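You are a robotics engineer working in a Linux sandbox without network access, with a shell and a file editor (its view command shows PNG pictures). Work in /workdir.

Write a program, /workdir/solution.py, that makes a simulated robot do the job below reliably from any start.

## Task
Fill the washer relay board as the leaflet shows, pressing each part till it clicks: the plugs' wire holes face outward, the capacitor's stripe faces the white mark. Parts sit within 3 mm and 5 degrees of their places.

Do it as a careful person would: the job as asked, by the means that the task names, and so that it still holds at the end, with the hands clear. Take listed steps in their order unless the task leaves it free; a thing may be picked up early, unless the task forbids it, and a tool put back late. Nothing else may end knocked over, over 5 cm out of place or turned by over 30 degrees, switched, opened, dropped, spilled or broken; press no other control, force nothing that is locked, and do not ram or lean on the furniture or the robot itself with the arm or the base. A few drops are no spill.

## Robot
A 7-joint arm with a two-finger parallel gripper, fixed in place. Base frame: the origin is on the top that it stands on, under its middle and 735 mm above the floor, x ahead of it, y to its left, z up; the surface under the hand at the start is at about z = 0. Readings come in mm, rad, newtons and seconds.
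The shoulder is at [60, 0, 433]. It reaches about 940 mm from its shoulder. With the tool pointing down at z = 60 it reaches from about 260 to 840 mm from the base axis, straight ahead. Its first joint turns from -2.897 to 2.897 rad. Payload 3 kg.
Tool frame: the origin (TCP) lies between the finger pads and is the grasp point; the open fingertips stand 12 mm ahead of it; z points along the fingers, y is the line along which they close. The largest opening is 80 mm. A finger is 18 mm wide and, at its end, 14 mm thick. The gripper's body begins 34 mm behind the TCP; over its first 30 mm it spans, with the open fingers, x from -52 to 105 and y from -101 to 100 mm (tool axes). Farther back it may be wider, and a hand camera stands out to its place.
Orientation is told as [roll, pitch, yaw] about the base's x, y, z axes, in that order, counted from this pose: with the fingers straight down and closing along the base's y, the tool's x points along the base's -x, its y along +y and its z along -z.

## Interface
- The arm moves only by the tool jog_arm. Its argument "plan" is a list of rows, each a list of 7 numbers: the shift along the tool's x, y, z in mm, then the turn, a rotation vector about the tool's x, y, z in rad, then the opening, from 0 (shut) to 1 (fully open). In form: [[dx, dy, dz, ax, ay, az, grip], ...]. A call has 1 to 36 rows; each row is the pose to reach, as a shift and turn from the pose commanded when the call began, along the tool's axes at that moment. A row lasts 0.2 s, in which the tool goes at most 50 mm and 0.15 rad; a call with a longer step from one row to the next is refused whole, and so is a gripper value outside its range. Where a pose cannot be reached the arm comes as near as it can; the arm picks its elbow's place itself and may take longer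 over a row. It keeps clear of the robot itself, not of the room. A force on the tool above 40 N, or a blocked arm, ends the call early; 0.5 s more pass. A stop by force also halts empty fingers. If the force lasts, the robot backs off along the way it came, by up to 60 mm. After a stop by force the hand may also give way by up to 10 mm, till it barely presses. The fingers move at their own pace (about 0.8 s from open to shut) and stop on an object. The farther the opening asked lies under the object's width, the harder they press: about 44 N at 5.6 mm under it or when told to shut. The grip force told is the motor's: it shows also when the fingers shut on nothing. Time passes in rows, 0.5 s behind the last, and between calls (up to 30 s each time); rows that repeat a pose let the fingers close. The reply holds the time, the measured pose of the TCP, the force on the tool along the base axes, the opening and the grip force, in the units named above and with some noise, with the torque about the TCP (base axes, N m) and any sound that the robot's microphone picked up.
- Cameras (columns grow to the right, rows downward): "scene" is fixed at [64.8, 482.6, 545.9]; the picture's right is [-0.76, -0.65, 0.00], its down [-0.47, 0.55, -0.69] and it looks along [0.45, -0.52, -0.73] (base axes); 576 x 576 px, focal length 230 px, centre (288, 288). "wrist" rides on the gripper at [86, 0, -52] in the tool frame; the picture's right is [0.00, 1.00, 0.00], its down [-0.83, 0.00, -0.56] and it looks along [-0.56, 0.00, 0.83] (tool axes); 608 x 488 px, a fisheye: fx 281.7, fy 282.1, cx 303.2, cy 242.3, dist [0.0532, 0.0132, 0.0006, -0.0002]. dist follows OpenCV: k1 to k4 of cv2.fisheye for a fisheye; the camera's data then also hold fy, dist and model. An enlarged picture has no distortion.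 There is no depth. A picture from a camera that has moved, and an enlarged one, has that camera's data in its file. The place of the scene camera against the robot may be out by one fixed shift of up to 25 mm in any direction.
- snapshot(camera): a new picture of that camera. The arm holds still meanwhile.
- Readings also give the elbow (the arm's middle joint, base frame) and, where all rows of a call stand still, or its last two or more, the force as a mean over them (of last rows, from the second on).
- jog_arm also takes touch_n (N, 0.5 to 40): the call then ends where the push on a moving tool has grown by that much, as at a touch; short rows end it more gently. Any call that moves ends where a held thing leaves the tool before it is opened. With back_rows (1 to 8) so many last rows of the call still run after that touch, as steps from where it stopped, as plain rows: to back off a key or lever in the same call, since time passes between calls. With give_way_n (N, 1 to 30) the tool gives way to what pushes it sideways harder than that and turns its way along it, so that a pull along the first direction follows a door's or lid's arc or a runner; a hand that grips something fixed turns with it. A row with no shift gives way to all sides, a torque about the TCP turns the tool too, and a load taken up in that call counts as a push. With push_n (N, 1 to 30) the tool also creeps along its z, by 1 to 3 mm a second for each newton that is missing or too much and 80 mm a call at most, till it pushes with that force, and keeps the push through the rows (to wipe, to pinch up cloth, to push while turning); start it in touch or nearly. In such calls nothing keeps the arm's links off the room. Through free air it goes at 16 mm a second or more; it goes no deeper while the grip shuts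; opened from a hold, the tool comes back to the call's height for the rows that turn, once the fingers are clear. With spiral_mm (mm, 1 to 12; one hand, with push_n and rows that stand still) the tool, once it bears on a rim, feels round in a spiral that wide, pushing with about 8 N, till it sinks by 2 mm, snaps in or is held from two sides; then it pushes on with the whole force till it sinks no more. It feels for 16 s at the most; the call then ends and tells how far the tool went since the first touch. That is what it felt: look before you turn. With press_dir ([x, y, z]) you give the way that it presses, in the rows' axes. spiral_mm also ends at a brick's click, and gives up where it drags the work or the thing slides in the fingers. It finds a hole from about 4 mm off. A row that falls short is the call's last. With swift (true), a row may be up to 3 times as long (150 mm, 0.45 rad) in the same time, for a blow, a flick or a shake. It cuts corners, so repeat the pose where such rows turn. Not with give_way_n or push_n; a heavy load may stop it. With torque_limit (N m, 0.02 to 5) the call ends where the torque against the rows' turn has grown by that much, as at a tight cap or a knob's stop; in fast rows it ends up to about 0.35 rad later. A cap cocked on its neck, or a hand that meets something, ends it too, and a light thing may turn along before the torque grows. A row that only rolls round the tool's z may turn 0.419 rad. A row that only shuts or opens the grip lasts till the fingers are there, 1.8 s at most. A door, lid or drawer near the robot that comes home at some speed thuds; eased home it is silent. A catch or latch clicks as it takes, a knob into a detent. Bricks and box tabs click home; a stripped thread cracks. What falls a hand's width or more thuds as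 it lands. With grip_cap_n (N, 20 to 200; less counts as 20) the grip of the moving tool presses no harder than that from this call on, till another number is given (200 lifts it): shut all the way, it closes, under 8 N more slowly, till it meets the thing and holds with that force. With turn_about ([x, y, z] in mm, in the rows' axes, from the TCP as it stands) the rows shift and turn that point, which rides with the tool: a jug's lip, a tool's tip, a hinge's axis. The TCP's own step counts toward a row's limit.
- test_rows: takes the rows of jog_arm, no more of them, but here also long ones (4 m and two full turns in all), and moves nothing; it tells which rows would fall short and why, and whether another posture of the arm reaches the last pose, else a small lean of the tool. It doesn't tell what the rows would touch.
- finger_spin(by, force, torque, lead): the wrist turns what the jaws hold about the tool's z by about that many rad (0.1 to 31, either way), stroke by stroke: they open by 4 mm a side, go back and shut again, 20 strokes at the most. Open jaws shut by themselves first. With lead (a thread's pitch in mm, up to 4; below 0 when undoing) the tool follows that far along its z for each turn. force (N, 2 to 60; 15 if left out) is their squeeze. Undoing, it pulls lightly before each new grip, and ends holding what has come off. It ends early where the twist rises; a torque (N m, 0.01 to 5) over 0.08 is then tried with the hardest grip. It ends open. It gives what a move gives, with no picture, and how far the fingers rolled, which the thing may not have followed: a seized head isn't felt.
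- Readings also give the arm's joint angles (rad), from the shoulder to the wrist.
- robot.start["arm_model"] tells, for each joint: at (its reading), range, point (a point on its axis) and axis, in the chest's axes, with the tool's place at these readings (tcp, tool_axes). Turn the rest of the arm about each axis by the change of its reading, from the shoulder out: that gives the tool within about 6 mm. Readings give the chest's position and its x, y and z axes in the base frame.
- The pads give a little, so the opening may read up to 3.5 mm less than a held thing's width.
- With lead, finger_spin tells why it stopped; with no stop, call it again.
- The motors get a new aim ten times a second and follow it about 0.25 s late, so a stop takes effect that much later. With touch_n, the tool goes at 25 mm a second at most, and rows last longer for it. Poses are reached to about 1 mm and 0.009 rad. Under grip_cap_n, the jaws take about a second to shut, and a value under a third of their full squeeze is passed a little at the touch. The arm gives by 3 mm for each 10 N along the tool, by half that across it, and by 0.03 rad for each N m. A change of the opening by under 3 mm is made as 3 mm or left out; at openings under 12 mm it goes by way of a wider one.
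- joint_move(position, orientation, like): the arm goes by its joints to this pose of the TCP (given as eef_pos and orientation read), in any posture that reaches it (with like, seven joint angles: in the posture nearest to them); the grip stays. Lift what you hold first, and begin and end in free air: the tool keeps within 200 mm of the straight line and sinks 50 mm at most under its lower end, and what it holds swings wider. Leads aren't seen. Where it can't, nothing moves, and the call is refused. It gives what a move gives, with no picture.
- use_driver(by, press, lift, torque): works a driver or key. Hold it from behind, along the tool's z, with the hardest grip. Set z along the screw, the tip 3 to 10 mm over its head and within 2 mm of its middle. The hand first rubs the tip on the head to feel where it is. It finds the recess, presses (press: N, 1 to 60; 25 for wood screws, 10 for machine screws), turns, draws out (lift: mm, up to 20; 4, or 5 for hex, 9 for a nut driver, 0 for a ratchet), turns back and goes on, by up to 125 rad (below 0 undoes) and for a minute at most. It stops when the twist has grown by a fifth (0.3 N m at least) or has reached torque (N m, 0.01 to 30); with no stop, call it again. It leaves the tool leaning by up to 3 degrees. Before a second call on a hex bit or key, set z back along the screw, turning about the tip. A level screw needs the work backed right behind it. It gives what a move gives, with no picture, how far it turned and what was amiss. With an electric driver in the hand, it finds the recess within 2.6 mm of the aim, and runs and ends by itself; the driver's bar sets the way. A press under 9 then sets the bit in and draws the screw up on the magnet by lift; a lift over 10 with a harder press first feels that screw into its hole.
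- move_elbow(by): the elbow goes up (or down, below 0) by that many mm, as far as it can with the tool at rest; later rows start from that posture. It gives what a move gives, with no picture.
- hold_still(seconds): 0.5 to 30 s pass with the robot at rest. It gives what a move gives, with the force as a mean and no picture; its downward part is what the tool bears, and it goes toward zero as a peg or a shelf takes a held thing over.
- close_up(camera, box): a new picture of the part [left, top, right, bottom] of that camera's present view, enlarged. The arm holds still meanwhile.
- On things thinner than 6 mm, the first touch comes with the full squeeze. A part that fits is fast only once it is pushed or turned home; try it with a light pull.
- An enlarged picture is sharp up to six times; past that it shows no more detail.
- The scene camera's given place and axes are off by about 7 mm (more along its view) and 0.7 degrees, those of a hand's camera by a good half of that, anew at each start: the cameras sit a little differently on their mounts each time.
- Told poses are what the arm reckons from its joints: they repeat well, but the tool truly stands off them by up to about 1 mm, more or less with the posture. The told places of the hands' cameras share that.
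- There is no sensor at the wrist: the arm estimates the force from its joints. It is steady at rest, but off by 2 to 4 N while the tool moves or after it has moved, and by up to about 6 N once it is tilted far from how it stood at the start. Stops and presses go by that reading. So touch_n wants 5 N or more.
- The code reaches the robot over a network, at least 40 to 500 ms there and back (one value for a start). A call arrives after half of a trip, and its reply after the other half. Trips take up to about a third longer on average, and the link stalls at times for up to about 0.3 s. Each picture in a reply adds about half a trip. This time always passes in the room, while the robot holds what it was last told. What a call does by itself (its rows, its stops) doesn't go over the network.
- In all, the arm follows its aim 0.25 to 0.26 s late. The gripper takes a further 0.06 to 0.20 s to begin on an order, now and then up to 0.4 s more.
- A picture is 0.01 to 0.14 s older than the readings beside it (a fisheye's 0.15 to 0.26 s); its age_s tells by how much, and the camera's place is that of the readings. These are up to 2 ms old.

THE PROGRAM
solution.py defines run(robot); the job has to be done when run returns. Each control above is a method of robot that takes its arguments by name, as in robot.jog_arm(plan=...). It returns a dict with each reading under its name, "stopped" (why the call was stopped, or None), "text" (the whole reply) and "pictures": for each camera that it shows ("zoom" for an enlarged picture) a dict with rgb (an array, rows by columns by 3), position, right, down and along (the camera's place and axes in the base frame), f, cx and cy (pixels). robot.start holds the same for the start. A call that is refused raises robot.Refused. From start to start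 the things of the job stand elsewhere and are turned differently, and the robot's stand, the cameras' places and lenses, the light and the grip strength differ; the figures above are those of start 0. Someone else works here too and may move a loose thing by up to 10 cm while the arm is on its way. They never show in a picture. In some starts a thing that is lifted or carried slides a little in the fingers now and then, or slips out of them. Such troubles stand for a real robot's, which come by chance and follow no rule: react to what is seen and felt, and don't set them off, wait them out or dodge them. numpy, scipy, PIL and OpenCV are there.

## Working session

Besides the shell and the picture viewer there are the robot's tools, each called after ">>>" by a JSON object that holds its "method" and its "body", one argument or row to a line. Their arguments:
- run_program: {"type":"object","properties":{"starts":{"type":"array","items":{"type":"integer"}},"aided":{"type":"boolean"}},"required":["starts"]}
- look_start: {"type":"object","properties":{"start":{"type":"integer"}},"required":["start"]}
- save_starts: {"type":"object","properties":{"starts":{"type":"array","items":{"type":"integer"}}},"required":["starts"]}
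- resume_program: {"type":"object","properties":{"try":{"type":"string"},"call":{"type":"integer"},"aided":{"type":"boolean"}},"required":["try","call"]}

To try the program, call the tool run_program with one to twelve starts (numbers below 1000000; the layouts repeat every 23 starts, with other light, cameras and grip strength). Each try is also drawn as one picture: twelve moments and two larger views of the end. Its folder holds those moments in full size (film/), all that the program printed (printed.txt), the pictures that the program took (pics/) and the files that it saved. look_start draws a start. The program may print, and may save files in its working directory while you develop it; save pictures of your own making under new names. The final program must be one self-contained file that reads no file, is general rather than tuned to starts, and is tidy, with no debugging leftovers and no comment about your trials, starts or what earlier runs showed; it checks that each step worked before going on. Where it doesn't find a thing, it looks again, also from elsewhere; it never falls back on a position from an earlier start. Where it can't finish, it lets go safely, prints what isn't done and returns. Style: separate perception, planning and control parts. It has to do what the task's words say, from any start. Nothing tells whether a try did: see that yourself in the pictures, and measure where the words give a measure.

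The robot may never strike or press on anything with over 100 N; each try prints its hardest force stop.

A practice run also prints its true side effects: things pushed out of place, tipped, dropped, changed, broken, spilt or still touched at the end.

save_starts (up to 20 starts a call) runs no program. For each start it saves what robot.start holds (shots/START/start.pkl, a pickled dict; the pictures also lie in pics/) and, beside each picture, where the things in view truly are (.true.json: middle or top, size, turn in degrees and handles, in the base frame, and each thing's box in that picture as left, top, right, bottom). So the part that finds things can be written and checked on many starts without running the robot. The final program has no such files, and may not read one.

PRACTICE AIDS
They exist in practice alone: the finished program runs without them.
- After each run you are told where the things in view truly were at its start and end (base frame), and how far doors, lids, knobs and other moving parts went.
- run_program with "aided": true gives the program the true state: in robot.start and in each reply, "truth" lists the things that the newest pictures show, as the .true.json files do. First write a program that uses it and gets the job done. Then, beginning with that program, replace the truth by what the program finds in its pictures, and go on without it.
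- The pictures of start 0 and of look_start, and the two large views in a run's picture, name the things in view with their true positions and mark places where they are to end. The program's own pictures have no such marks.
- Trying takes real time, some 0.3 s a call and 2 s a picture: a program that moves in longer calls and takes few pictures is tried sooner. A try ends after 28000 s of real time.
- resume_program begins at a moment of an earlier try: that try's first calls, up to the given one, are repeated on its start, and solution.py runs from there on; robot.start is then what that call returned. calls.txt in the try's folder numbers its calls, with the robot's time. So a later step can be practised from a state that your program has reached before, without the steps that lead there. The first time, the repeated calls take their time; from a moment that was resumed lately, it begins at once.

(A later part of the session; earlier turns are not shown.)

```bash
cd /workdir && cat src/f_parts.py src/g_marks.py src/h_spots.py
```

```text
# ======================================================================================
# Perception: the parts
# ======================================================================================

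LEAST_SCORE, GOOD_SCORE = 0.47, 0.62
FIN_THICKNESS, FIN_ROOT = 1.5, -5.0
FIN_PLACES = np.linspace(-1, 1, 7) * (HEAT_SINK.half[0] - FIN_THICKNESS / 2)


@functools.lru_cache(maxsize=None)
def part_wire(kind, step=1.2):
    """The edges of a part about its middle; they are a little rounded."""
    half = kind.half - 0.18
    body = Wire.prism(outline_of(kind, -0.18), -half[2], half[2], step)
    if kind is not HEAT_SINK:
        return body
    wires = [body.only((body.points[:, 2] < half[2] - 0.01) | (np.abs(body.points[:, 0]) > half[0] - 0.01))]
    for x in np.sort(np.add.outer(FIN_PLACES, (-FIN_THICKNESS / 2, FIN_THICKNESS / 2)).ravel())[1:-1]:
        wires.append(Wire.line(np.array([x, -half[1], half[2]]), np.array([x, half[1], half[2]]), (Z, Z), 3 * step))
        wires += [Wire.line(np.array([x, side * half[1], FIN_ROOT]), np.array([x, side * half[1], half[2]]),
                            (Y * side, Y * side), 3 * step) for side in (-1, 1)]
    for side in (-1, 1):
        wires.append(Wire.line(np.array([-half[0], side * half[1], FIN_ROOT]),
                               np.array([half[0], side * half[1], FIN_ROOT]), (Y * side, Y * side), step))
    return Wire.joined(wires)


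@functools.lru_cache(maxsize=None)
def part_skin(kind, step=3.0):
    """Points that cover a part's surface, about its middle."""
    points = kind.box.skin(step)
    if kind.round:
        points[:, :2] = unit(points[:, :2]) * np.abs(points[:, :2]).max(1, keepdims=True)
    return points


def depth_below(kind, rotation):
    """How far a turned part reaches down from its middle."""
    if kind.round:
        return kind.half[2] * abs(rotation[2, 2]) + kind.half[0] * np.hypot(*rotation[2, :2])
    return np.abs(rotation[2]) @ kind.half + kind.pins * max(rotation[2, 2], 0)


def ground_under(point, board):
    """The height of what lies under a point, and how far it is from there to a step in the ground."""
    local = apply(inverse(board), point) * (1, 1, 0)
    plate, frame = (np.abs(local[:2]) - box.half[:2] for box in (PLATE, FRAME))
    if frame.max() < 0:
        return SOCKET_FLOOR, 0.0
    if plate.max() < 0:
        return PLATE_TOP, min(-plate.max(), np.linalg.norm(np.maximum(frame, 0)))
    return 0.0, np.linalg.norm(np.maximum(plate, 0))


def downhill(point, board, within):
    """The ways in which the ground steps down near a point."""
    local = apply(inverse(board), point)[:2]
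    ways = []
    for box, axis in itertools.product((PLATE, FRAME), (0, 1)):
        beyond = np.abs(local) - box.half[:2]
        if abs(beyond[axis]) < within and beyond[1 - axis] < within:
            ways.append(board[:3, axis] * np.sign(local[axis]))
    return ways


def attitudes(kind):
    """For each face on which a part's shape can rest, its rotations on level ground."""
    lying, on_end, on_top = turn(X * np.pi / 2), turn(Y * np.pi / 2), turn(X * np.pi)
    yaws = np.arange(0, 360 if kind is HEAT_SINK else 180, 10) * DEG
    if kind.round:
        return [[np.eye(3)], [turn(Z * yaw) @ lying for yaw in yaws]]
    faces = [np.eye(3), lying] + [on_end] * (kind.size[0] not in kind.size[1:]) + [on_top] * (kind is HEAT_SINK)
    return [[turn(Z * yaw) @ face for yaw in yaws] for face in faces]


def borders(view, kind, place, screens, width=1.3):
    """Points just inside and just outside a placed part's outline."""
    wire = visible_wire(part_wire(kind, 2.4), screens, outline=True)(view, place).placed(place)
    outward = unit(np.cross(wire.tangents, wire.points - view.eye))
    outward *= np.sign(np.einsum("ni,ni->n", outward, wire.points - place[:3, 3]))[:, None]
    return wire.points - width * outward, wire.points + width * outward


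def fin_pairs():
    """Pairs of points on the heat sink with their face's normal: fin against gap, and two on a plain face."""
    half, pitch = HEAT_SINK.half, FIN_PLACES[1] - FIN_PLACES[0]
    finned, plain = [], []
    for x, way in [*itertools.product(FIN_PLACES[:-1], [1]), *itertools.product(FIN_PLACES[1:], [-1])]:
        across = X * way * pitch / 2
        finned += [((x, y, half[2]), across, Z) for y in (-5.5, 0, 5.5)]
        finned += [((x, side * half[1], z), across, Y * side) for side in (-1, 1) for z in (-3, 2, 6.5, 11)]
        plain += [((0.9 * x, side * half[1], z), across, Y * side) for side in (-1, 1) for z in (-11, -7)]
        plain += [((0.9 * x, y, -half[2]), across, -Z) for y in (-4, 4)]
        plain += [((side * half[0], 0.45 * x, z), across[[1, 0, 2]], X * side) for side in (-1, 1) for z in (-9, 0, 9)]
    return np.array(finned), np.array(plain)


FIN_PAIRS = fin_pairs()


def surface_merits(view, kind, place, shifts, width, screens):
    """How well a part explains the picture's colours under each shift; the heat sink is known by its fins."""
    if kind is not HEAT_SINK:
        inside, outside = borders(view, kind, place, screens, width)
        if len(inside) < 8:
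            return np.zeros(len(shifts))
        within, without = (sample(view.layer(kind.colour), shifted_pixels(view, points, shifts))[..., 0].mean(1)
                           for points in (inside, outside))
        return within - 0.65 * without
    merits = np.zeros(len(shifts))
    for pairs, finned in zip(FIN_PAIRS, (True, False)):
        first, step, normals = (pairs[:, column] @ place[:3, :3].T for column in range(3))
        first = first + place[:3, 3]
        weights = np.maximum((normals * unit(view.eye - first)).sum(1) - 0.15, 0) * view.shows(first, screens)
        seen = weights > 0
        if seen.any():
            one, other = (sample(view.layer("tones"), shifted_pixels(view, points[seen], shifts))[..., 1]
                          for points in (first, first + step))
            values = np.tanh((one - other) / 0.3) if finned else -np.tanh(np.abs(one - other) / 0.2)
            merits += values @ weights[seen] / (weights.sum() + 3)
    return merits


def part_merits(view, kind, place, shifts, blur, screens):
    """How well a part explains the picture's edges and colours under each shift."""
    wire = visible_wire(part_wire(kind, 2.4), screens, outline=kind is HEAT_SINK)(view, place).placed(place)
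    if len(wire.points) < 8:
        return np.zeros(len(shifts))
    return (edge_merits(view, wire, shifts, blur, "tones")
            + 0.6 * surface_merits(view, kind, place, shifts, max(1.0, 1.2 * blur), screens))


def refine_part(kind, views, start, leeway, screens=(), axes=np.eye(3)):
    """The pose near a start at which a part's edges lie on those in the pictures, and a score from 0 to 1.

    The leeway is along and about the given axes. Each picture may be out by a little of its own.
    """
    def arrange(values, index):
        place = pose(turn(axes @ values[3:6]) @ start[:3, :3], start[:3, 3] + axes @ values[:3])
        return place, views[index].camera @ pose(None, (*values[6 + 2 * index:][:2], 0))

    reaches = np.minimum((2.2, 1.6, 1.2, 0.9, 0.7), 1.0 if kind is HEAT_SINK else 9)
    leeway = [*leeway] + [0.3 if len(views) > 1 else 0.01] * (2 * len(views))
    values, agreement = fit_wire(views, visible_wire(part_wire(kind), screens), arrange, np.zeros(len(leeway)),
                                 leeway, reaches)
    place = arrange(values, 0)[0]
    surfaces = [surface_merits(view, kind, place, (view.eye - arrange(values, index)[1][:3, 3])[None], 1.3, screens)
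                for index, view in enumerate(views)]
    share = 0.45 if kind is HEAT_SINK else 0.3
    return place, (1 - share) * agreement + share * np.mean(surfaces)


def best_of(trials, count):
    return [place for _, place in sorted(trials, key=lambda trial: -trial[0])[:count]]


def best_fit(fits):
    return max(fits, key=lambda fit: fit[1])


def best_shift(kind, views, place, shifts, blur, screens):
    merits = sum(part_merits(view, kind, place, shifts, blur, screens) for view in views)
    return merits.max(), shifted(place, shifts[merits.argmax()])


def locate(kind, views, seed, reach, board, screens=(), effort=1):
    """The pose of a part's shape within reach of a seed point, and its score. More effort follows up more guesses."""
    size = np.linalg.norm(kind.half)
    uneven = ground_under(seed, board)[1] < size + reach
    rises = (-8, -4, 0, 4, 8) if uneven and len(views) > 1 else [0]
    coarse = 1.6 if kind is HEAT_SINK else 2.2

    def roughly(rotation, sunk=0.0):
        place = pose(rotation, (*seed[:2], max(ground_under(seed, board)[0] - sunk, 0) + depth_below(kind, rotation)))
        return best_shift(kind, views, place, grid(*[spaced(-reach, reach, coarse)] * 2, rises), 0.6 * coarse, screens)

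    def finely(starts, turns, leeway, count=4):
        shifts = grid(*[spaced(-3, 3, 1.0)] * 2, (-2, 0, 2) if len(rises) > 1 else [0])
        trials = [best_shift(kind, views, pose(rotation @ start[:3, :3], start[:3, 3]), shifts, 0.6, screens)
                  for start in starts for rotation in turns]
        return best_fit(refine_part(kind, views, start, leeway, screens) for start in best_of(trials, count * effort))

    swings = [turn(Z * angle * DEG) for angle in (-4, 0, 4)]
    flat = [best_of([roughly(rotation) for rotation in face], 3 * effort) for face in attitudes(kind)]
    resting = (3, 3, 3 if uneven else 0.1 + 0.3 * kind.pins, 0.004, 0.004, 0.2)
    place, score = best_fit(finely(starts, swings, resting, 2) for starts in flat)
    if score > 0.55 and ground_under(place[:3, 3], board)[1] > size + 2:
        return place, score
    hinges = [np.cross(Z, way) for way in downhill(place[:3, 3], board, size)]
    leaning = []
    for rotation in sum(attitudes(kind), []):
        edges = [edge * sign for edge in rotation.T for sign in (1, -1) if abs(edge[2]) < 0.5 and effort > 1]
        leaning += [roughly(turn(hinge * angle * DEG) @ rotation, PLATE_TOP) for hinge in hinges + edges for angle in (13, 25, 36)]
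    leaning = best_of(leaning, 5 * effort)
    tips = [turn(turn(Z * way) @ X * angle * DEG) for way in np.arange(8) * 45 * DEG for angle in (10, 25)]
    loose = (3, 3, 3, 0.2, 0.2, 0.2)
    tilted, tilted_score = best_fit([finely([place] + [starts[0] for starts in flat], tips, loose)]
                                    + ([finely(leaning, swings, loose)] if leaning else []))
    return (tilted, tilted_score) if tilted_score > score + (0.03 if len(views) > 1 else 0.07) else (place, score)


def stands_round(kind, place):
    """Whether a part looks the same after any turn about the vertical."""
    return kind.round and abs(place[2, 2]) > 0.95


def relocate(kind, view, place, reach, screens=()):
    """The pose and score of a part that should rest about as it did, within reach of where it was."""
    shifts = grid(*[spaced(-reach, reach, 1.5)] * 2, [0])
    angles = [0] if stands_round(kind, place) else np.arange(-2, 3) * min(reach, 6) * DEG
    trials = [best_shift(kind, [view], pose(turn(Z * angle) @ place[:3, :3], place[:3, 3]), shifts, 0.9, screens)
              for angle in angles]
    leeway = (3, 3, 0.1, 0.002, 0.002, 1e-4 if stands_round(kind, place) else 0.2)
    return best_fit(refine_part(kind, [view], start, leeway, screens) for start in best_of(trials, 2))


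def locate_held(kind, view, held):
    """The pose in the tool's frame and the score of a part that may have slid or swung between the pads.

    The less a pose differs from the one before, the likelier it is; a slide is likeliest downwards.
    """
    axes, place = view.tool[:3, :3], view.tool @ held

    def doubt(shifts, angle):
        return 0.012 * np.abs(shifts[..., 2]) + 0.03 * np.linalg.norm(shifts[..., :2], axis=-1) + 0.3 * abs(angle)

    def refined(start, leeway):
        found, score = refine_part(kind, [view], start, leeway, axes=axes)
        return found, score - doubt(found[:3, 3] - place[:3, 3], gap(found, place)[1])

    fits = [refined(place, (0.5, 0.3, 0.5, 0.01, 0.03, 0.01))]
    if fits[0][1] < 0.75:
        shifts, trials = grid(spaced(-7, 7, 1.0), [0], spaced(-4, 12, 1.0)) @ axes.T, []
        for angle in np.arange(-30, 31, 5) * DEG:
            swung = pose(turn(axes[:, 1] * angle) @ place[:3, :3], place[:3, 3])
            merits = part_merits(view, kind, swung, shifts, 0.7, ()) - 1.3 * doubt(shifts, angle)
            trials.append((merits.max(), shifted(swung, shifts[merits.argmax()])))
        fits += [refined(trial, (0.7, 0.3, 0.7, 0.01, 0.05, 0.01)) for trial in best_of(trials, 4)]
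    found, score = best_fit(fits)
    return inverse(view.tool) @ found, score


# ======================================================================================
# Perception: which way round a part lies
# ======================================================================================

CAN_TOP = CAPACITOR.half[2] + 0.7


@dataclass
class Mark:
    """A patch on a part's face, and how much it differs from its border on a logarithmic scale."""
    inside: np.ndarray
    border: np.ndarray
    normal: np.ndarray
    contrast: float


def patch(face, middle, length, width, contrast, rise=0.0):
    """A rectangular mark on a face, which is a pose with its z pointing out of the part."""
    inside = grid(spaced(-length / 2, length / 2, 0.35), spaced(-width / 2, width / 2, 0.35), [rise])
    border = Wire.drawn(rectangle(length + 2, width + 2), 0, 0.7).points
    return Mark(apply(face, inside + (*middle, 0)), apply(face, border + (*middle, 0)), face[:3, 2], contrast)


def disc(face, diameter, border, contrast):
    inside = np.concatenate([Wire.drawn(circle(diameter * share), 0, 1).points for share in (0.45, 0.75)])
    return Mark(apply(face, inside), apply(face, Wire.drawn(circle(border), 0, 1).points), face[:3, 2], contrast)


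@functools.lru_cache(maxsize=None)
def part_marks(kind):
    """The print, screws, wire holes and pins that tell a part's faces apart."""
    top, front = pose(None, Z * kind.half[2]), pose(turn(X * np.pi / 2), -Y * kind.half[1])
    bottom = pose(turn(X * np.pi), -Z * kind.half[2])
    if kind is TRANSFORMER:
        return [patch(top, (0, y), 13, 3, 0.12) for y in (-3, 3)]
    if kind is HEATER_RELAY:
        return [patch(top, (0, y), 9, 2.8, 0.15) for y in (-2.6, 2.6)]
    if kind is FUSE:
        return [patch(top, (0, y), 9, 2.6, 0.2) for y in (-2.2, 2.2)]
    if kind is CUBE_RELAY:
        return ([patch(top, (0, y), 9, 2.8, 0.2) for y in (-3, 3)]
                + [patch(bottom, pin, 2, 2, 0.3, 1.0) for pin in grid((-5.9, 5.9), (-4.6, 4.6))])
    if kind is CAPACITOR:
        return [disc(top, 13, 15.5, 0.25)]
    if kind is BUZZER:
        return [disc(top, 9.5, 13, 0.5)]
    if kind is HEAT_SINK:
        return []
    poles = round((kind.size[0] - 3) / 5)
    places = (np.arange(poles) - (poles - 1) / 2) * 5.08
    return [patch(front, (x, 1.8), 2.4, 4, 0.3) for x in places] + [patch(top, (x, 0), 2.6, 2.6, 0.2) for x in places]


@functools.lru_cache(maxsize=None)
def symmetries(kind):
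    """The turns after which a part's body has about the same shape as before."""
    if kind.round:
        return [np.eye(4), pose(turn(X * np.pi))]
    if kind is HEAT_SINK:
        return [np.eye(4)]
    turns = np.round(Rotation.create_group("O").as_matrix())
    return [pose(rotation) for rotation in turns if np.allclose(np.abs(rotation) @ kind.size, kind.size, atol=1)]


def mark_contrast(view, mark, place, screens):
    """How much a mark's patch differs from its border in a picture, and how well it can be seen, from 0 to 1."""
    inside, border = apply(place, mark.inside), apply(place, mark.border)
    middle = inside.mean(0)
    facing = (place[:3, :3] @ mark.normal) @ unit(view.eye - middle)
    if facing < 0.2 or view.shows(np.concatenate([inside[::7], border[::3]]), screens).mean() < 0.9:
        return 0.0, 0.0
    within, around = (sample(view.layer("tones"), view.pixels(points)) for points in (inside, border))
    within, around = (np.linalg.norm(tones - np.median(around, 0), axis=1) for tones in (within, around))
    return within.mean() - np.percentile(around, 30), ramp(facing, 0.2, 0.45) * ramp(facing * view.scale(middle), 0.3, 1.5)


def mark_evidence(view, mark, place, screens):
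    """How strongly a picture speaks for a mark, or below zero against it."""
    contrast, clearness = mark_contrast(view, mark, place, screens)
    return clearness * (np.clip(contrast / mark.contrast, 0, 1) - 0.45)


def orient(kind, views, place, screens=()):
    """Turns the pose of a part's shape so that its marks agree with the pictures.

    Gives the pose, and by how much it beats those with another top and those with another front.
    """
    marks = part_marks(kind)
    poses = [place @ symmetry for symmetry in symmetries(kind)]
    merits = np.array([sum(mark_evidence(view, mark, option, screens) for view in views for mark in marks)
                       for option in poses])
    best = poses[merits.argmax()]
    leads = [merits.max() - max((merit for merit, other in zip(merits, poses) if other[:3, axis] @ best[:3, axis] < 0.5),
                                default=-9) for axis in (2, 1)]
    return best, leads[0], (leads[1] if kind.keyed and not kind.round else 9)


def align_vents(views, place):
    """Turns a standing capacitor's pose by the least that puts its axes along the cross on its top."""
    top = ground_points(place, 5.2, 5.2, 0.2, CAN_TOP)
    fourfold = 0j
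    for view in views:
        tones = cv2.GaussianBlur(sample(view.layer("tones"), view.pixels(top))[..., 1], (0, 0), 1.5)
        down, across = np.gradient(tones)
        slopes = (across + 1j * down)[(np.linalg.norm(top - top.mean((0, 1)), axis=-1) < 4.8) & view.shows(top)]
        fourfold += np.sum(slopes ** 4 / (np.abs(slopes) ** 2 + 1e-9))
    return place @ flat_pose(0, 0, np.angle(fourfold) / 4)


def face_stripe(views, place, screens=()):
    """Turns a standing capacitor's pose about its axis till the stripe looks along -y. Also gives how clear that is."""
    def arc(radii, angles, heights):
        radius, angle, height = grid(radii, np.array(angles) * DEG, heights).T
        return np.column_stack([radius * np.sin(angle), -radius * np.cos(angle), height])

    within, beside = np.arange(-14, 15, 4), (-44, -39, -34, 34, 39, 44)
    marks = [Mark(arc((7.4, 7.9, 8.4), within, [CAN_TOP]), arc((7.6, 8.2), beside, [CAN_TOP - 0.8]), Z, 0.7),
             Mark(arc([9], within, (0, 5, 10)), arc([9], beside, (0, 5, 10)), -Y, 0.5)]
    poses = [align_vents(views, place) @ flat_pose(0, 0, quarter * np.pi / 2) for quarter in range(4)]
    merits = np.zeros(4)
    for (index, option), view, mark in itertools.product(enumerate(poses), views, marks):
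        contrast, clearness = mark_contrast(view, mark, option, screens)
        blue = sample(view.layer("blue"), view.pixels(apply(option, mark.inside))).mean()
        merits[index] += clearness * (min(contrast / mark.contrast, 1) * (1 - blue) - 0.45)
    return poses[merits.argmax()], np.diff(np.sort(merits))[-1]


def rivals(kind):
    """The other kinds that a kind could be mistaken for."""
    return [other for other in KINDS if other is not kind
            and (other.colour == kind.colour or not {kind.colour, other.colour} & set(HUES))]


def read_part(kind, views, seed, board, screens):
    """A part's pose near a seed point, its score, and whether the pictures leave no doubt which way round it lies."""
    place, score = locate(kind, views[-3:], seed, 7, board, screens)
    if score < GOOD_SCORE and len(views) > 1:
        place, score = best_fit([(place, score), locate(kind, views[-2:], seed, 7, board, screens, effort=5)])
    if score < LEAST_SCORE:
        return place, score, False
    place, top, front = orient(kind, views, place, screens)
    if kind is WHITE_PLUG and len(views) > 1:
        place, score = refine_part(kind, views[-3:], place, (1, 1, 0.6, 0.004, 0.004, 0.05), screens)
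    if kind is CAPACITOR and place[2, 2] > 0.9:
        place, front = face_stripe(views, place, screens)
    enough = len(views) > (1 if score > GOOD_SCORE else 2)
    return place, score, enough and top > 0.3 and (front > 0.3 or place[2, 2] < 0.9)


# ======================================================================================
# Perception: small things that stand out from the bench
# ======================================================================================

SPOT_STEP = 1.5


@dataclass
class Spot:
    """A place where a part may lie, and the kinds that its colour allows."""
    point: np.ndarray
    strength: float
    kinds: list


def standing_out(looks, shown):
    """For each cell of a map, how much it differs from the cells round it along every line through it."""
    least = np.full(shown.shape, np.inf, np.float32)
    for angle in np.arange(12) * 15 * DEG:
        offset = np.array([np.cos(angle), np.sin(angle)]) * 23 / SPOT_STEP
        ends = []
        for way in (1, -1):
            shift = np.float32([[1, 0, way * offset[0]], [0, 1, way * offset[1]]])
            other, known = (cv2.warpAffine(image, shift, shown.shape[::-1]) for image in (looks, shown))
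            ends.append(np.linalg.norm(other - looks, axis=-1) * (known > 0.99))
        least = np.minimum(least, 0.75 * np.maximum(*ends) + 0.25 * np.minimum(*ends))
    return least * (shown > 0.99)


def find_spots(view, board, around, reach, screens=()):
    """The spots within reach of a place, the clearest first."""
    ground = ground_points(pose(board[:3, :3], (*around[:2], 0)), reach, reach, SPOT_STEP, 16)
    colours = view.colours(ground)
    shown = cv2.erode(view.shows(ground, screens).astype(np.float32), np.ones((5, 5)))
    tone = np.log(colours.mean(-1) + 16)
    ripple = np.abs(tone - cv2.medianBlur(tone, 3))
    looks = cv2.GaussianBlur(np.dstack([tone, 1.3 * tints(colours), 3 * ripple]), (0, 0), 2.4 / SPOT_STEP)
    strength = cv2.GaussianBlur(standing_out(looks, shown), (0, 0), 3.5 / SPOT_STEP)
    peaks = (strength > 0.1) & (strength == ndimage.maximum_filter(strength, int(17 / SPOT_STEP)))
    shares = {colour: cv2.GaussianBlur(likeness(colours, colour), (0, 0), 3 / SPOT_STEP) for colour in HUES}
    spots = []
    for cell in zip(*np.nonzero(peaks)):
        colour = max(shares, key=lambda name: shares[name][cell])
        coloured = [kind for kind in KINDS if kind.colour == colour and shares[colour][cell] > 0.2]
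        neutral = [kind for kind in KINDS if (kind.colour not in HUES or kind is CAPACITOR) and shares[colour][cell] < 0.6]
        spots.append(Spot(ground[cell], strength[cell], list(dict.fromkeys(coloured + neutral))))
    return sorted(spots, key=lambda spot: -spot.strength)
```

```bash
cd /workdir && cat src/i_clutter.py src/p_motion.py src/q_scene.py
```

```text
# ======================================================================================
# Perception: the leaflet's stand and the cloths on the bench
# ======================================================================================

LEAFLET_WIDTH, LEAFLET_DEPTH, LEAFLET_RIDGE = 420.0, 193.0, np.array([0, 135.0, 265.0])
MAP_STEP, MAP_HALF = 6.0, np.array([720.0, 450.0])
HEAP_SLOPE, HEAP_TOP, FRINGE_TOP = 1.4, 135.0, 5.0


def paperiness(view):
    """How much each pixel looks like white paper, from 0 to 1."""
    image = cv2.GaussianBlur(view.rgb * view.lens.balance, (0, 0), 1.0)
    value, tint = image.mean(-1), tints(image)
    bench = np.percentile(value[tint[..., 1] <= min(-0.2, np.percentile(tint[..., 1], 10))], 50)
    warmth = tint[..., 0] - tint[..., 1]
    return ramp(warmth, 0.0, 0.07) * ramp(warmth, 0.36, 0.24) * ramp(value / bench, 0.5, 0.8)


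def find_leaflet(views, board):
    """The pose of the middle of the leaflet's lower edge, or None. The sheet leans back along that pose's y."""
    def on_sheet(across, up):
        return np.outer(across, X * LEAFLET_WIDTH / 2) + np.outer(up, LEAFLET_RIDGE)

    along, up, ends = np.linspace(-0.95, 0.95, 14), np.linspace(0.04, 0.6, 5), np.repeat((-1, 1), 5)
    edge = np.concatenate([on_sheet(along, 0 * along), on_sheet(ends, np.tile(up, 2))])
    inward = np.concatenate([np.tile(unit(LEAFLET_RIDGE), (14, 1)), np.outer(-ends, X)])
    outward = np.concatenate([np.tile(-Y, (14, 1)), np.outer(ends, X)])
    middle = on_sheet(*grid(np.linspace(-0.8, 0.8, 5), (0.2, 0.5, 0.8)).T)
    layers = [paperiness(view) for view in views]

    def search(centre, shifts, angles, band):
        trials = []
        points = np.concatenate([edge + band * inward, edge + band * outward, middle])
        weights = np.concatenate([np.ones(len(edge)), -np.ones(len(edge)), np.full(len(middle), 0.4)]) / len(edge)
        for angle in angles:
            place = centre @ flat_pose(0, 0, angle)
            tried = apply(place, points) + (shifts @ board[:3, :3].T)[:, None]
            merits = sum(sample(layer, view.pixels(tried)) * view.covers(view.pixels(tried)) for view, layer in zip(views, layers))
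            merits = merits @ weights / len(views)
            trials.append((merits.max(), shifted(place, board[:3, :3] @ shifts[merits.argmax()])))
        return trials

    rough = search(board, grid(spaced(-600, 600, 24), spaced(90, 400, 16), [0]), np.arange(-48, 49, 6) * DEG, 16)
    fine = [search(place, grid(spaced(-24, 24, 4), spaced(-16, 16, 4), [0]), np.arange(-4, 5) * DEG, 5) for place in best_of(rough, 4)]
    merit, place = max(itertools.chain(*fine), key=lambda trial: trial[0])
    return place if merit > 0.25 else None


def leaflet_boxes(leaflet):
    lean = np.arctan2(*LEAFLET_RIDGE[1:])
    half = LEAFLET_WIDTH / 2 + 6
    sheet = Box.spanning((-half, -4, 0), (half, 90, np.linalg.norm(LEAFLET_RIDGE) + 5)).placed(pose(turn(X * -lean)))
    return [box.placed(leaflet) for box in (sheet, Box.spanning((-half, 80, 0), (half, LEAFLET_DEPTH, 160)))]


def heap_heights(views, board, ground, screens):
    """Guessed heights of the large things whose colour is neither the bench's nor grey. Narrow fringes lie low."""
    local = apply(inverse(board), ground)
    colours = [(view.colours(ground), view.shows(ground, screens)) for view in views]
    colours = [(tints(seen), shown & (seen.max(-1) > 0.3 * np.median(seen[shown]))) for seen, shown in colours]
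    beside = PLATE.distance(local) > 90
    bench = np.median(np.concatenate([tint[shown & beside] for tint, shown in colours]), 0)
    odd, plain = np.zeros(ground.shape[:2], bool), PLATE.distance(local) < 3
    for tint, shown in colours:
        share = np.clip(tint @ bench / (bench @ bench), -0.2, 1.45)
        difference = np.linalg.norm(tint - share[..., None] * bench, axis=-1)
        odd |= shown & (difference > 0.22)
        plain |= shown & (difference < 0.12)
    heaps = ndimage.binary_opening(ndimage.binary_closing(odd & ~plain, iterations=1), np.ones((3, 3)))
    labels, count = ndimage.label(heaps)
    large = ndimage.sum(heaps, labels, np.arange(count + 1)) * MAP_STEP ** 2 > 60 ** 2
    heaps = ndimage.binary_fill_holes(large[labels])
    bulk = ndimage.binary_opening(heaps, cv2.getStructuringElement(cv2.MORPH_ELLIPSE, (9, 9)))
    return np.clip((ndimage.distance_transform_edt(bulk) * MAP_STEP - 2) * HEAP_SLOPE, FRINGE_TOP * heaps, HEAP_TOP)


class Heaps:
    """The heaps of cloth, as a map of heights round the fixture."""

    def __init__(self, views, board, screens):
        self.to_map = inverse(board)
        self.heights = heap_heights(views, board, ground_points(board, *MAP_HALF, MAP_STEP, 0), screens)
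        free = np.arange(0, 330, MAP_STEP) >= self.heights[..., None]
        free[0, 0, 0] = False
        self.distances = np.float32(np.where(free, ndimage.distance_transform_edt(free) - 0.5,
                                             0.5 - ndimage.distance_transform_edt(~free)) * MAP_STEP)

    def cells(self, points):
        cells = np.rint((apply(self.to_map, points) + (*MAP_HALF, 0)) / MAP_STEP).astype(int)
        return tuple(np.clip(cells[..., axis], 0, size - 1) for axis, size in zip((1, 0, 2), self.distances.shape))

    def distance(self, points):
        return self.distances[self.cells(points)]

    def height(self, points):
        return self.heights[self.cells(points)[:2]]

    def hides(self, points, eye):
        """Whether a heap stands between the eye and each point."""
        hidden = np.zeros(np.shape(points)[:-1], bool)
        for share in np.linspace(0.02, 0.8, 20):
            on_ray = points + (eye - points) * share
            hidden |= self.height(on_ray) > on_ray[..., 2]
        return hidden

# ======================================================================================
# Planning: clearances, postures and paths
# ======================================================================================

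BODY_POINTS = np.concatenate([box.skin(9) for box in HAND_BODY[:6]] + [box.skin(22) for box in HAND_BODY[6:]])
COARSE_BODY_POINTS = np.concatenate([box.skin(24) for box in HAND_BODY])
OWN_BOXES = [STAND.grown(8), PEDESTAL, COLUMN.grown(8), POLE, Box.spanning((-8, -68, 240), (128, 68, 380)),
             Box.spanning((-40, -100, 370), (160, 100, 500))]
BODY_MARGIN = 3.0
FINGER_MARGIN = 0.8
ARM_MARGIN = 8.0


@functools.lru_cache(maxsize=None)
def finger_points(opening):
    return np.concatenate([box.skin(4) for box in finger_boxes(opening)])


@dataclass
class Reach:
    """A pose of the tool with its opening, the shift from which it comes straight there, and the postures for that."""
    tool: np.ndarray
    opening: float
    back: np.ndarray
    joints: np.ndarray
    costs: np.ndarray

    @property
    def start(self):
        return shifted(self.tool, self.back)

    def costs_from(self, joints):
        return self.costs + 0.3 * np.linalg.norm(self.joints - joints[..., None, :], axis=-1)


class Space:
    """The things that the robot has to keep clear of: boxes on the bench top, and heaps that may give a little."""

    def __init__(self, boxes, heaps=None, give=0.0, mishaps=()):
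        self.things, self.heaps, self.give, self.mishaps = list(boxes), heaps, give, list(mishaps)
        self.boxes = self.things + OWN_BOXES
        self.centres = np.array([box.frame[:3, 3] for box in self.boxes])
        self.axes = np.array([box.frame[:3, :3] for box in self.boxes])
        self.halves = np.array([box.half for box in self.boxes])

    def including(self, boxes):
        return Space(self.things + boxes, self.heaps, self.give, self.mishaps)

    def reluctance(self, tool):
        """An added cost for poses like those at which something went wrong."""
        return 2.0 * sum(distance < 14 + 50 * (old[2, 3] > 90) and angle < 0.3
                         for old in self.mishaps for distance, angle in [gap(tool, old)])

    def distances(self, point):
        beyond = np.abs(np.einsum("nji,nj->ni", self.axes, point - self.centres)) - self.halves
        return np.linalg.norm(np.maximum(beyond, 0), axis=1)

    def room(self, points, limit=40.0):
        """The least distance of the points from anything, told up to a limit."""
        low, high = points.min(0), points.max(0)
        least = min(limit, low[2], self.heaps.distance(points).min() + self.give if self.heaps else limit)
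        reach = self.distances((low + high) / 2) - np.linalg.norm(high - low) / 2
        for index in np.argsort(reach):
            if reach[index] >= least:
                break
            least = min(least, self.boxes[index].distance(points).min())
        return least

    def hand_room(self, tool, opening, load=None, coarse=False):
        """The room to spare round the hand and what it carries; below zero it is too near something."""
        room = self.room(apply(tool, finger_points(round(opening)))) - FINGER_MARGIN
        if room > 0 and load is not None:
            room = min(room, self.room(apply(tool, load)))
        if room > 0:
            room = min(room, self.room(apply(tool, COARSE_BODY_POINTS if coarse else BODY_POINTS)) - BODY_MARGIN)
        return room

    def arm_room(self, joints):
        """The room to spare round the arm's links, for each of many postures."""
        centres, radii = arm_balls(joints)
        room = (centres[..., 2] - radii).min(-1)
        if self.heaps:
            room = np.minimum(room, (self.heaps.distance(centres) - radii).min(-1) + self.give)
        for box in self.boxes:
            if box.frame[2, 3] + np.abs(box.frame[2, :3]) @ box.half < centres[..., 2].min() - 120:
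                continue
            first = 5 if any(box is own for own in OWN_BOXES[4:]) else 0
            room = np.minimum(room, (box.distance(centres) - radii)[..., first:].min(-1))
        return room - ARM_MARGIN

    def good_postures(self, tool):
        """The clear postures for a tool pose and a cost for each; the least awkward comes first."""
        joints = postures(tool)
        joints = joints[(joints[:, 1] > -0.9) & (np.abs(joints[:, 2]) < 1.7) & (joints[:, 5] < 2.25)]
        joints = joints[(np.minimum(joints - JOINT_LOW, JOINT_HIGH - joints) > 0.06).all(1)]
        if len(joints) == 0:
            return joints, np.zeros(0)
        room = self.arm_room(joints)
        slack = np.minimum(joints - JOINT_LOW, JOINT_HIGH - joints)
        cost = (14 * (np.maximum(0.35 - slack, 0) ** 2).sum(1) + 0.5 * joints[:, 2] ** 2
                + np.maximum(35 - room, 0) / 35 + np.maximum(600 - link_poses(joints)[3][:, 2, 3], 0) / 120
                + 4 * np.maximum(0.7 - joints[:, 3], 0))
        order = [index for index in np.argsort(cost) if room[index] > 0]
        return joints[order], cost[order]

    def reach(self, tool, openings, rise=0.0, load=None, upright=False):
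        """How to come to a pose from a height above it, with the first opening that has room; or None."""
        for opening in openings:
            room = self.hand_room(tool, opening)
            if room <= 0:
                continue
            aslant = [tool[:3, 2] * rise / tool[2, 2]] if rise and not upright and -0.98 < tool[2, 2] < -0.5 else []
            for back in [Z * rise] + aslant:
                if (all(self.hand_room(shifted(tool, back * share), opening) > 0 for share in (0.25, 0.5, 0.75) if rise)
                        and self.hand_room(shifted(tool, back), opening, load) > 2):
                    joints, costs = self.good_postures(shifted(tool, back))
                    if rise and len(joints):
                        below, below_costs = self.good_postures(tool)
                        apart = np.abs(joints[:, None] - below).max(-1)
                        costs = (costs + np.where(apart < 0.4, below_costs + apart, np.inf).min(1, initial=np.inf)) / 2
                    if np.isfinite(costs).any():
                        tight = max(3 - room, 0) / 4 + 0.4 * (opening != openings[0]) + self.reluctance(tool)
                        tight += self.reluctance(shifted(tool, back)) if rise else 0
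                        return Reach(tool, opening, back, joints[np.isfinite(costs)], costs[np.isfinite(costs)] + tight)
        return None

    def way_out(self, tool, opening):
        """The shortest upward shift that takes the hand from a tight place into free air, or None."""
        outward, bare = unit([*(tool[:2, 3] - SHOULDER[:2]), 0]), Space([])
        least = min(bare.hand_room(tool, opening), 0) - 1
        for length, way in itertools.product((20, 45, 70, 100), unit([Z, Z + outward, -tool[:3, 2], Z + 3 * outward])):
            if self.hand_room(shifted(tool, way * length), opening) > 4 and all(
                    bare.hand_room(shifted(tool, way * length * share), opening) > least for share in (0.25, 0.5, 0.75)):
                return way * length
        return None

    def stretch_is_clear(self, start, end, opening, load, margin):
        """Whether the straight way between two postures is clear. The margin grows away from both ends."""
        tools = link_poses(np.linspace(start, end, 9))[-1]
        length = sum(distance + 130 * angle for distance, angle in map(gap, tools[:-1], tools[1:]))
        shares = np.linspace(0, 1, int(length / 14) + 3)[1:-1]
        joints = start + (end - start) * shares[:, None]
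        if self.arm_room(joints).min() < min(self.arm_room(start), 0) - ARM_MARGIN / 2:
            return False
        tools = link_poses(joints)[-1]
        needed = np.minimum(margin, np.minimum(shares, 1 - shares) * length * 0.15)
        order = np.argsort(np.abs(shares - 0.5))
        return all(self.hand_room(tools[i], opening, load, coarse=needed[i] > 9) > needed[i] - 1 for i in order)

    def path(self, start, end, opening, load=None, margin=12.0):
        """Postures that lead from start to end by clear straight stretches, or None."""
        clear = functools.partial(self.stretch_is_clear, opening=opening, load=load, margin=margin)
        if clear(start, end):
            return [end]
        ends = [link_poses(joints)[-1] for joints in (start, end)]
        layers = []
        for joints, tool in zip((start, end), ends):
            outward = unit([*(tool[:2, 3] - SHOULDER[:2]), 0])
            layer = [joints]
            for rise, out in ((45, 0), (20, 50), (100, 20), (100, -60), (60, 100), (190, 0), (190, 80), (280, -40)):
                near = self.nearest_posture(shifted(tool, Z * rise + outward * out), joints)
                if near is not None and np.abs(near - joints).max() < 1.2:
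                    layer.append(near)
            layers.append(layer)
        middle = []
        mean = (start + end) / 2
        tool = link_poses(mean)[-1]
        outward = unit([*(tool[:2, 3] - SHOULDER[:2]), 0])
        for radius, height in itertools.product((270, 340, 420), (110, 190, 300, 400)):
            place = SHOULDER * (1, 1, 0) + outward * radius + Z * height
            near = self.nearest_posture(pose(tool[:3, :3], place), mean)
            if near is not None:
                middle.append(near)
        nodes = layers[0] + layers[1] + middle
        nodes = [joints for index, joints in enumerate(nodes) if index in (0, len(layers[0]))
                 or self.hand_room(link_poses(joints)[-1], opening, load) > margin]
        return shortest_way(nodes, next(i for i, joints in enumerate(nodes) if joints is end), clear)

    def nearest_posture(self, tool, like):
        joints, cost = self.good_postures(tool)
        if len(joints) == 0:
            return None
        return joints[np.argmin(np.linalg.norm(joints - like, axis=1) + 0.15 * cost)]


def shortest_way(nodes, goal, clear):
    """The cheapest chain of clear stretches from the first node to the goal; low ways cost less."""
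    places = link_poses(np.array(nodes))[-1][:, :3, 3]
    queue, reached = [(0.0, 0, [])], set()
    while queue:
        cost, index, way = heapq.heappop(queue)
        if index in reached or (way and not clear(nodes[way[-1]], nodes[index])):
            continue
        reached.add(index)
        if index == goal:
            return [nodes[step] for step in way[1:] + [index]]
        for other in set(range(len(nodes))) - reached:
            step = np.linalg.norm(nodes[other] - nodes[index]) + 0.15 + places[other, 2] / 400
            heapq.heappush(queue, (cost + step, other, way + [index]))
    return None



# ======================================================================================
# Planning: what is known of the bench, and from where to look at it
# ======================================================================================

# The arm keeps to the part of the bench round the fixture. These boxes fence it in, in the fixture's first axes.
FENCE = [Box.spanning((-2000, 385, 0), (2000, 900, 2000)), Box.spanning((-1200, -2000, 0), (-610, 900, 2000)),
         Box.spanning((590, -2000, 0), (1500, 900, 260))]
UNSEEN_LEAFLET = Box.spanning((-620, 135, 0), (620, 400, 275))
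MOST_VIEWS = 5
SOCKET_BLOCK = Box.spanning((*-FRAME.half[:2], 0), (*FRAME.half[:2], SOCKET_TOP))


@dataclass(eq=False)
class Part:
    """A part on the bench, with the near pictures taken since it last moved. It is sure once they tell how it lies."""
    kind: Kind
    place: np.ndarray
    sure: bool = False
    socket: Socket = None
    views: list = field(default_factory=list)
    known: bool = False
    last_moved: float = 0.0

    def doubt(self):
        self.sure, self.views = False, []

    @property
    def middle(self):
        return self.place[:3, 3]

    @property
    def box(self):
        return self.kind.box.grown(0 if self.sure else 3).placed(self.place)

    @property
    def skin(self):
        return apply(self.place, part_skin(self.kind))

    @property
    def lean(self):
        """How far it is tipped from resting on a face."""
        if self.kind.round:
            return abs(wrap(np.arccos(np.clip(self.place[2, 2], -1, 1)), np.pi / 2))
        return np.arccos(min(np.abs(self.place[2, :3]).max(), 1))

    @property
    def upright(self):
        return self.place[2, 2] > np.cos(5 * DEG)


class Scene:
    """The fixture, the parts and the other things on the bench."""

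    def __init__(self, board, furniture, heaps):
        self.home, self.board, self.heaps = board, board, heaps
        self.furniture = furniture + [box.placed(board) for box in FENCE]
        self.parts = []
        self.mishaps = []
        self.kept_free = []

    def loose(self, kind=None):
        return [part for part in self.parts if part.socket is None and kind in (None, part.kind)]

    def missing(self):
        return [kind for kind in KINDS
                if sum(part.kind is kind for part in self.parts) < sum(socket.kind is kind for socket in SOCKETS)]

    def empty_sockets(self):
        return [socket for socket in SOCKETS if all(part.socket is not socket for part in self.parts)]

    def move_board(self, board):
        """Takes a new pose of the board, along with the fitted parts and the others that ride on the fixture."""
        riders = self.riders()
        for part in self.parts:
            if part.socket or part in riders:
                part.place, part.views = board @ inverse(self.board) @ part.place, []
        self.board = board

    def riders(self):
        return [part for part in self.loose() if part.skin[:, 2].min() > PLATE_TOP / 2
                and ground_under(part.middle, self.board)[0] > 0]

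    def fitted_boxes(self, board):
        return [part.kind.box.placed(board @ part.socket.seat) for part in self.parts if part.socket]

    def boxes(self, without=None):
        return ([box.placed(self.board) for box in (PLATE, SOCKET_BLOCK)]
                + [part.box for part in self.parts if part is not without] + self.furniture)

    def space(self, without=None, give=0.0):
        return Space(self.boxes(without), self.heaps, give, self.mishaps)

    def part_at(self, point, within):
        near = [part for part in self.parts if np.linalg.norm((part.middle - point)[:2]) < within]
        return min(near, key=lambda part: np.linalg.norm(part.middle - point), default=None)

    def is_open_ground(self, point):
        """Whether a point is clear of the heaps and the furniture, so that a part could lie there."""
        return self.heaps.height(point) < 20 and all(box.distance(point) > 0 for box in [*self.furniture, PEDESTAL])

    def screens(self, point, without=None, within=110):
        """The parts that may hide something near a point."""
        return [part.box for part in self.parts if part is not without and np.linalg.norm(part.middle - point) < within]


@dataclass
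class Sight:
    """A way to look at a point: along a bearing and down from an elevation, with the point off the picture's middle."""
    bearing: float
    elevation: float
    distance: float
    cost: float = 0.0
    off_middle: float = 0.0

    def tool(self, point):
        ahead = turn(Z * self.bearing)
        along = ahead @ (np.cos(self.elevation), 0, -np.sin(self.elevation))
        right = ahead @ Y
        axes = np.column_stack([right, np.cross(along, right), along]) @ turn(X * self.off_middle)
        return pose(axes, point - along * self.distance) @ inverse(CAMERA_MOUNT)


BEARINGS = np.arange(0, 360, 20) * DEG


def plan_look(space, joints, opening, point, sights, load=None, targets=None, screens=()):
    """The way to the cheapest of some sights, or None. Sights from which targets are hidden cost more."""
    options = []
    for sight in sights:
        tool = sight.tool(point)
        hidden = 0.0
        if targets is not None:
            eye = apply(tool, CAMERA_MOUNT[:3, 3])
            hidden = np.any([screen.hides(targets, eye) for screen in [*screens, *BASE_BOXES]], 0).mean()
        if hidden < 0.6:
            options.append((sight.cost + 4 * hidden, tool))
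    found = []
    for cost, tool in sorted(options, key=lambda option: option[0]):
        if len(found) >= 14 and cost > min(found)[0] - 0.3:
            break
        reach = space.reach(tool, [opening], load=load) if space.hand_room(tool, opening, load, coarse=True) > 9 else None
        if reach:
            costs = reach.costs_from(joints)
            found.append((cost + costs.min(), tuple(reach.joints[costs.argmin()])))
    ways = (space.path(joints, np.array(posture), opening, load) for _, posture in sorted(found)[:5])
    return next((way for way in ways if way is not None), None)


def overhead_sights(height, before=()):
    """Ways to look down on a point, with the fingers hiding other patches than in the views before."""
    return [Sight(bearing, elevation * DEG, height + extra, (90 - elevation) / 25 + extra / 60
                  + sum(4 * max(turn(Z * bearing) @ Y @ view.told[:3, 0], 0) for view in before), -4 * DEG)
            for elevation in (90, 75, 60) for bearing in BEARINGS for extra in (0, 90)]


def board_sights(board, bearing, elevation):
    """Ways to look at the whole board from about one side, which is given in its axes."""
    return [Sight(yaw_of(board) + (bearing + swing) * DEG, (elevation + rise) * DEG, 245 + extra,
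                  abs(swing) / 20 + rise / 10 + extra / 50, 4 * DEG)
            for swing in (0, -15, 15, -35, 35) for rise in (0, 10) for extra in (0, 45)]


def part_sights(part):
    """Ways to look at a part from near by: from above first, then aslant and from other sides than before."""
    before = [unit(part.middle - view.eye) for view in part.views]
    sights = []
    for elevation, bearing, distance in itertools.product((78, 60, 45, 35), BEARINGS, (170, 220)):
        along = turn(Z * bearing) @ (np.cos(elevation * DEG), 0, -np.sin(elevation * DEG))
        cost = (distance - 170) / 70 + sum(6 * max(along @ old - 0.72, 0) / 0.28 for old in before)
        if not before:
            cost += (78 - elevation) / 22
        else:
            wanted = part.place[:3, 1 if abs(part.place[2, 2]) > 0.7 else 2]
            cost += abs(elevation - 45) / 25 + (len(before) < 3) * 1.5 * (1 - abs(unit(along * (1, 1, 0)) @ wanted))
        sights.append(Sight(bearing, elevation * DEG, distance, cost, -4 * DEG if elevation < 70 else 6 * DEG))
    return sights
```

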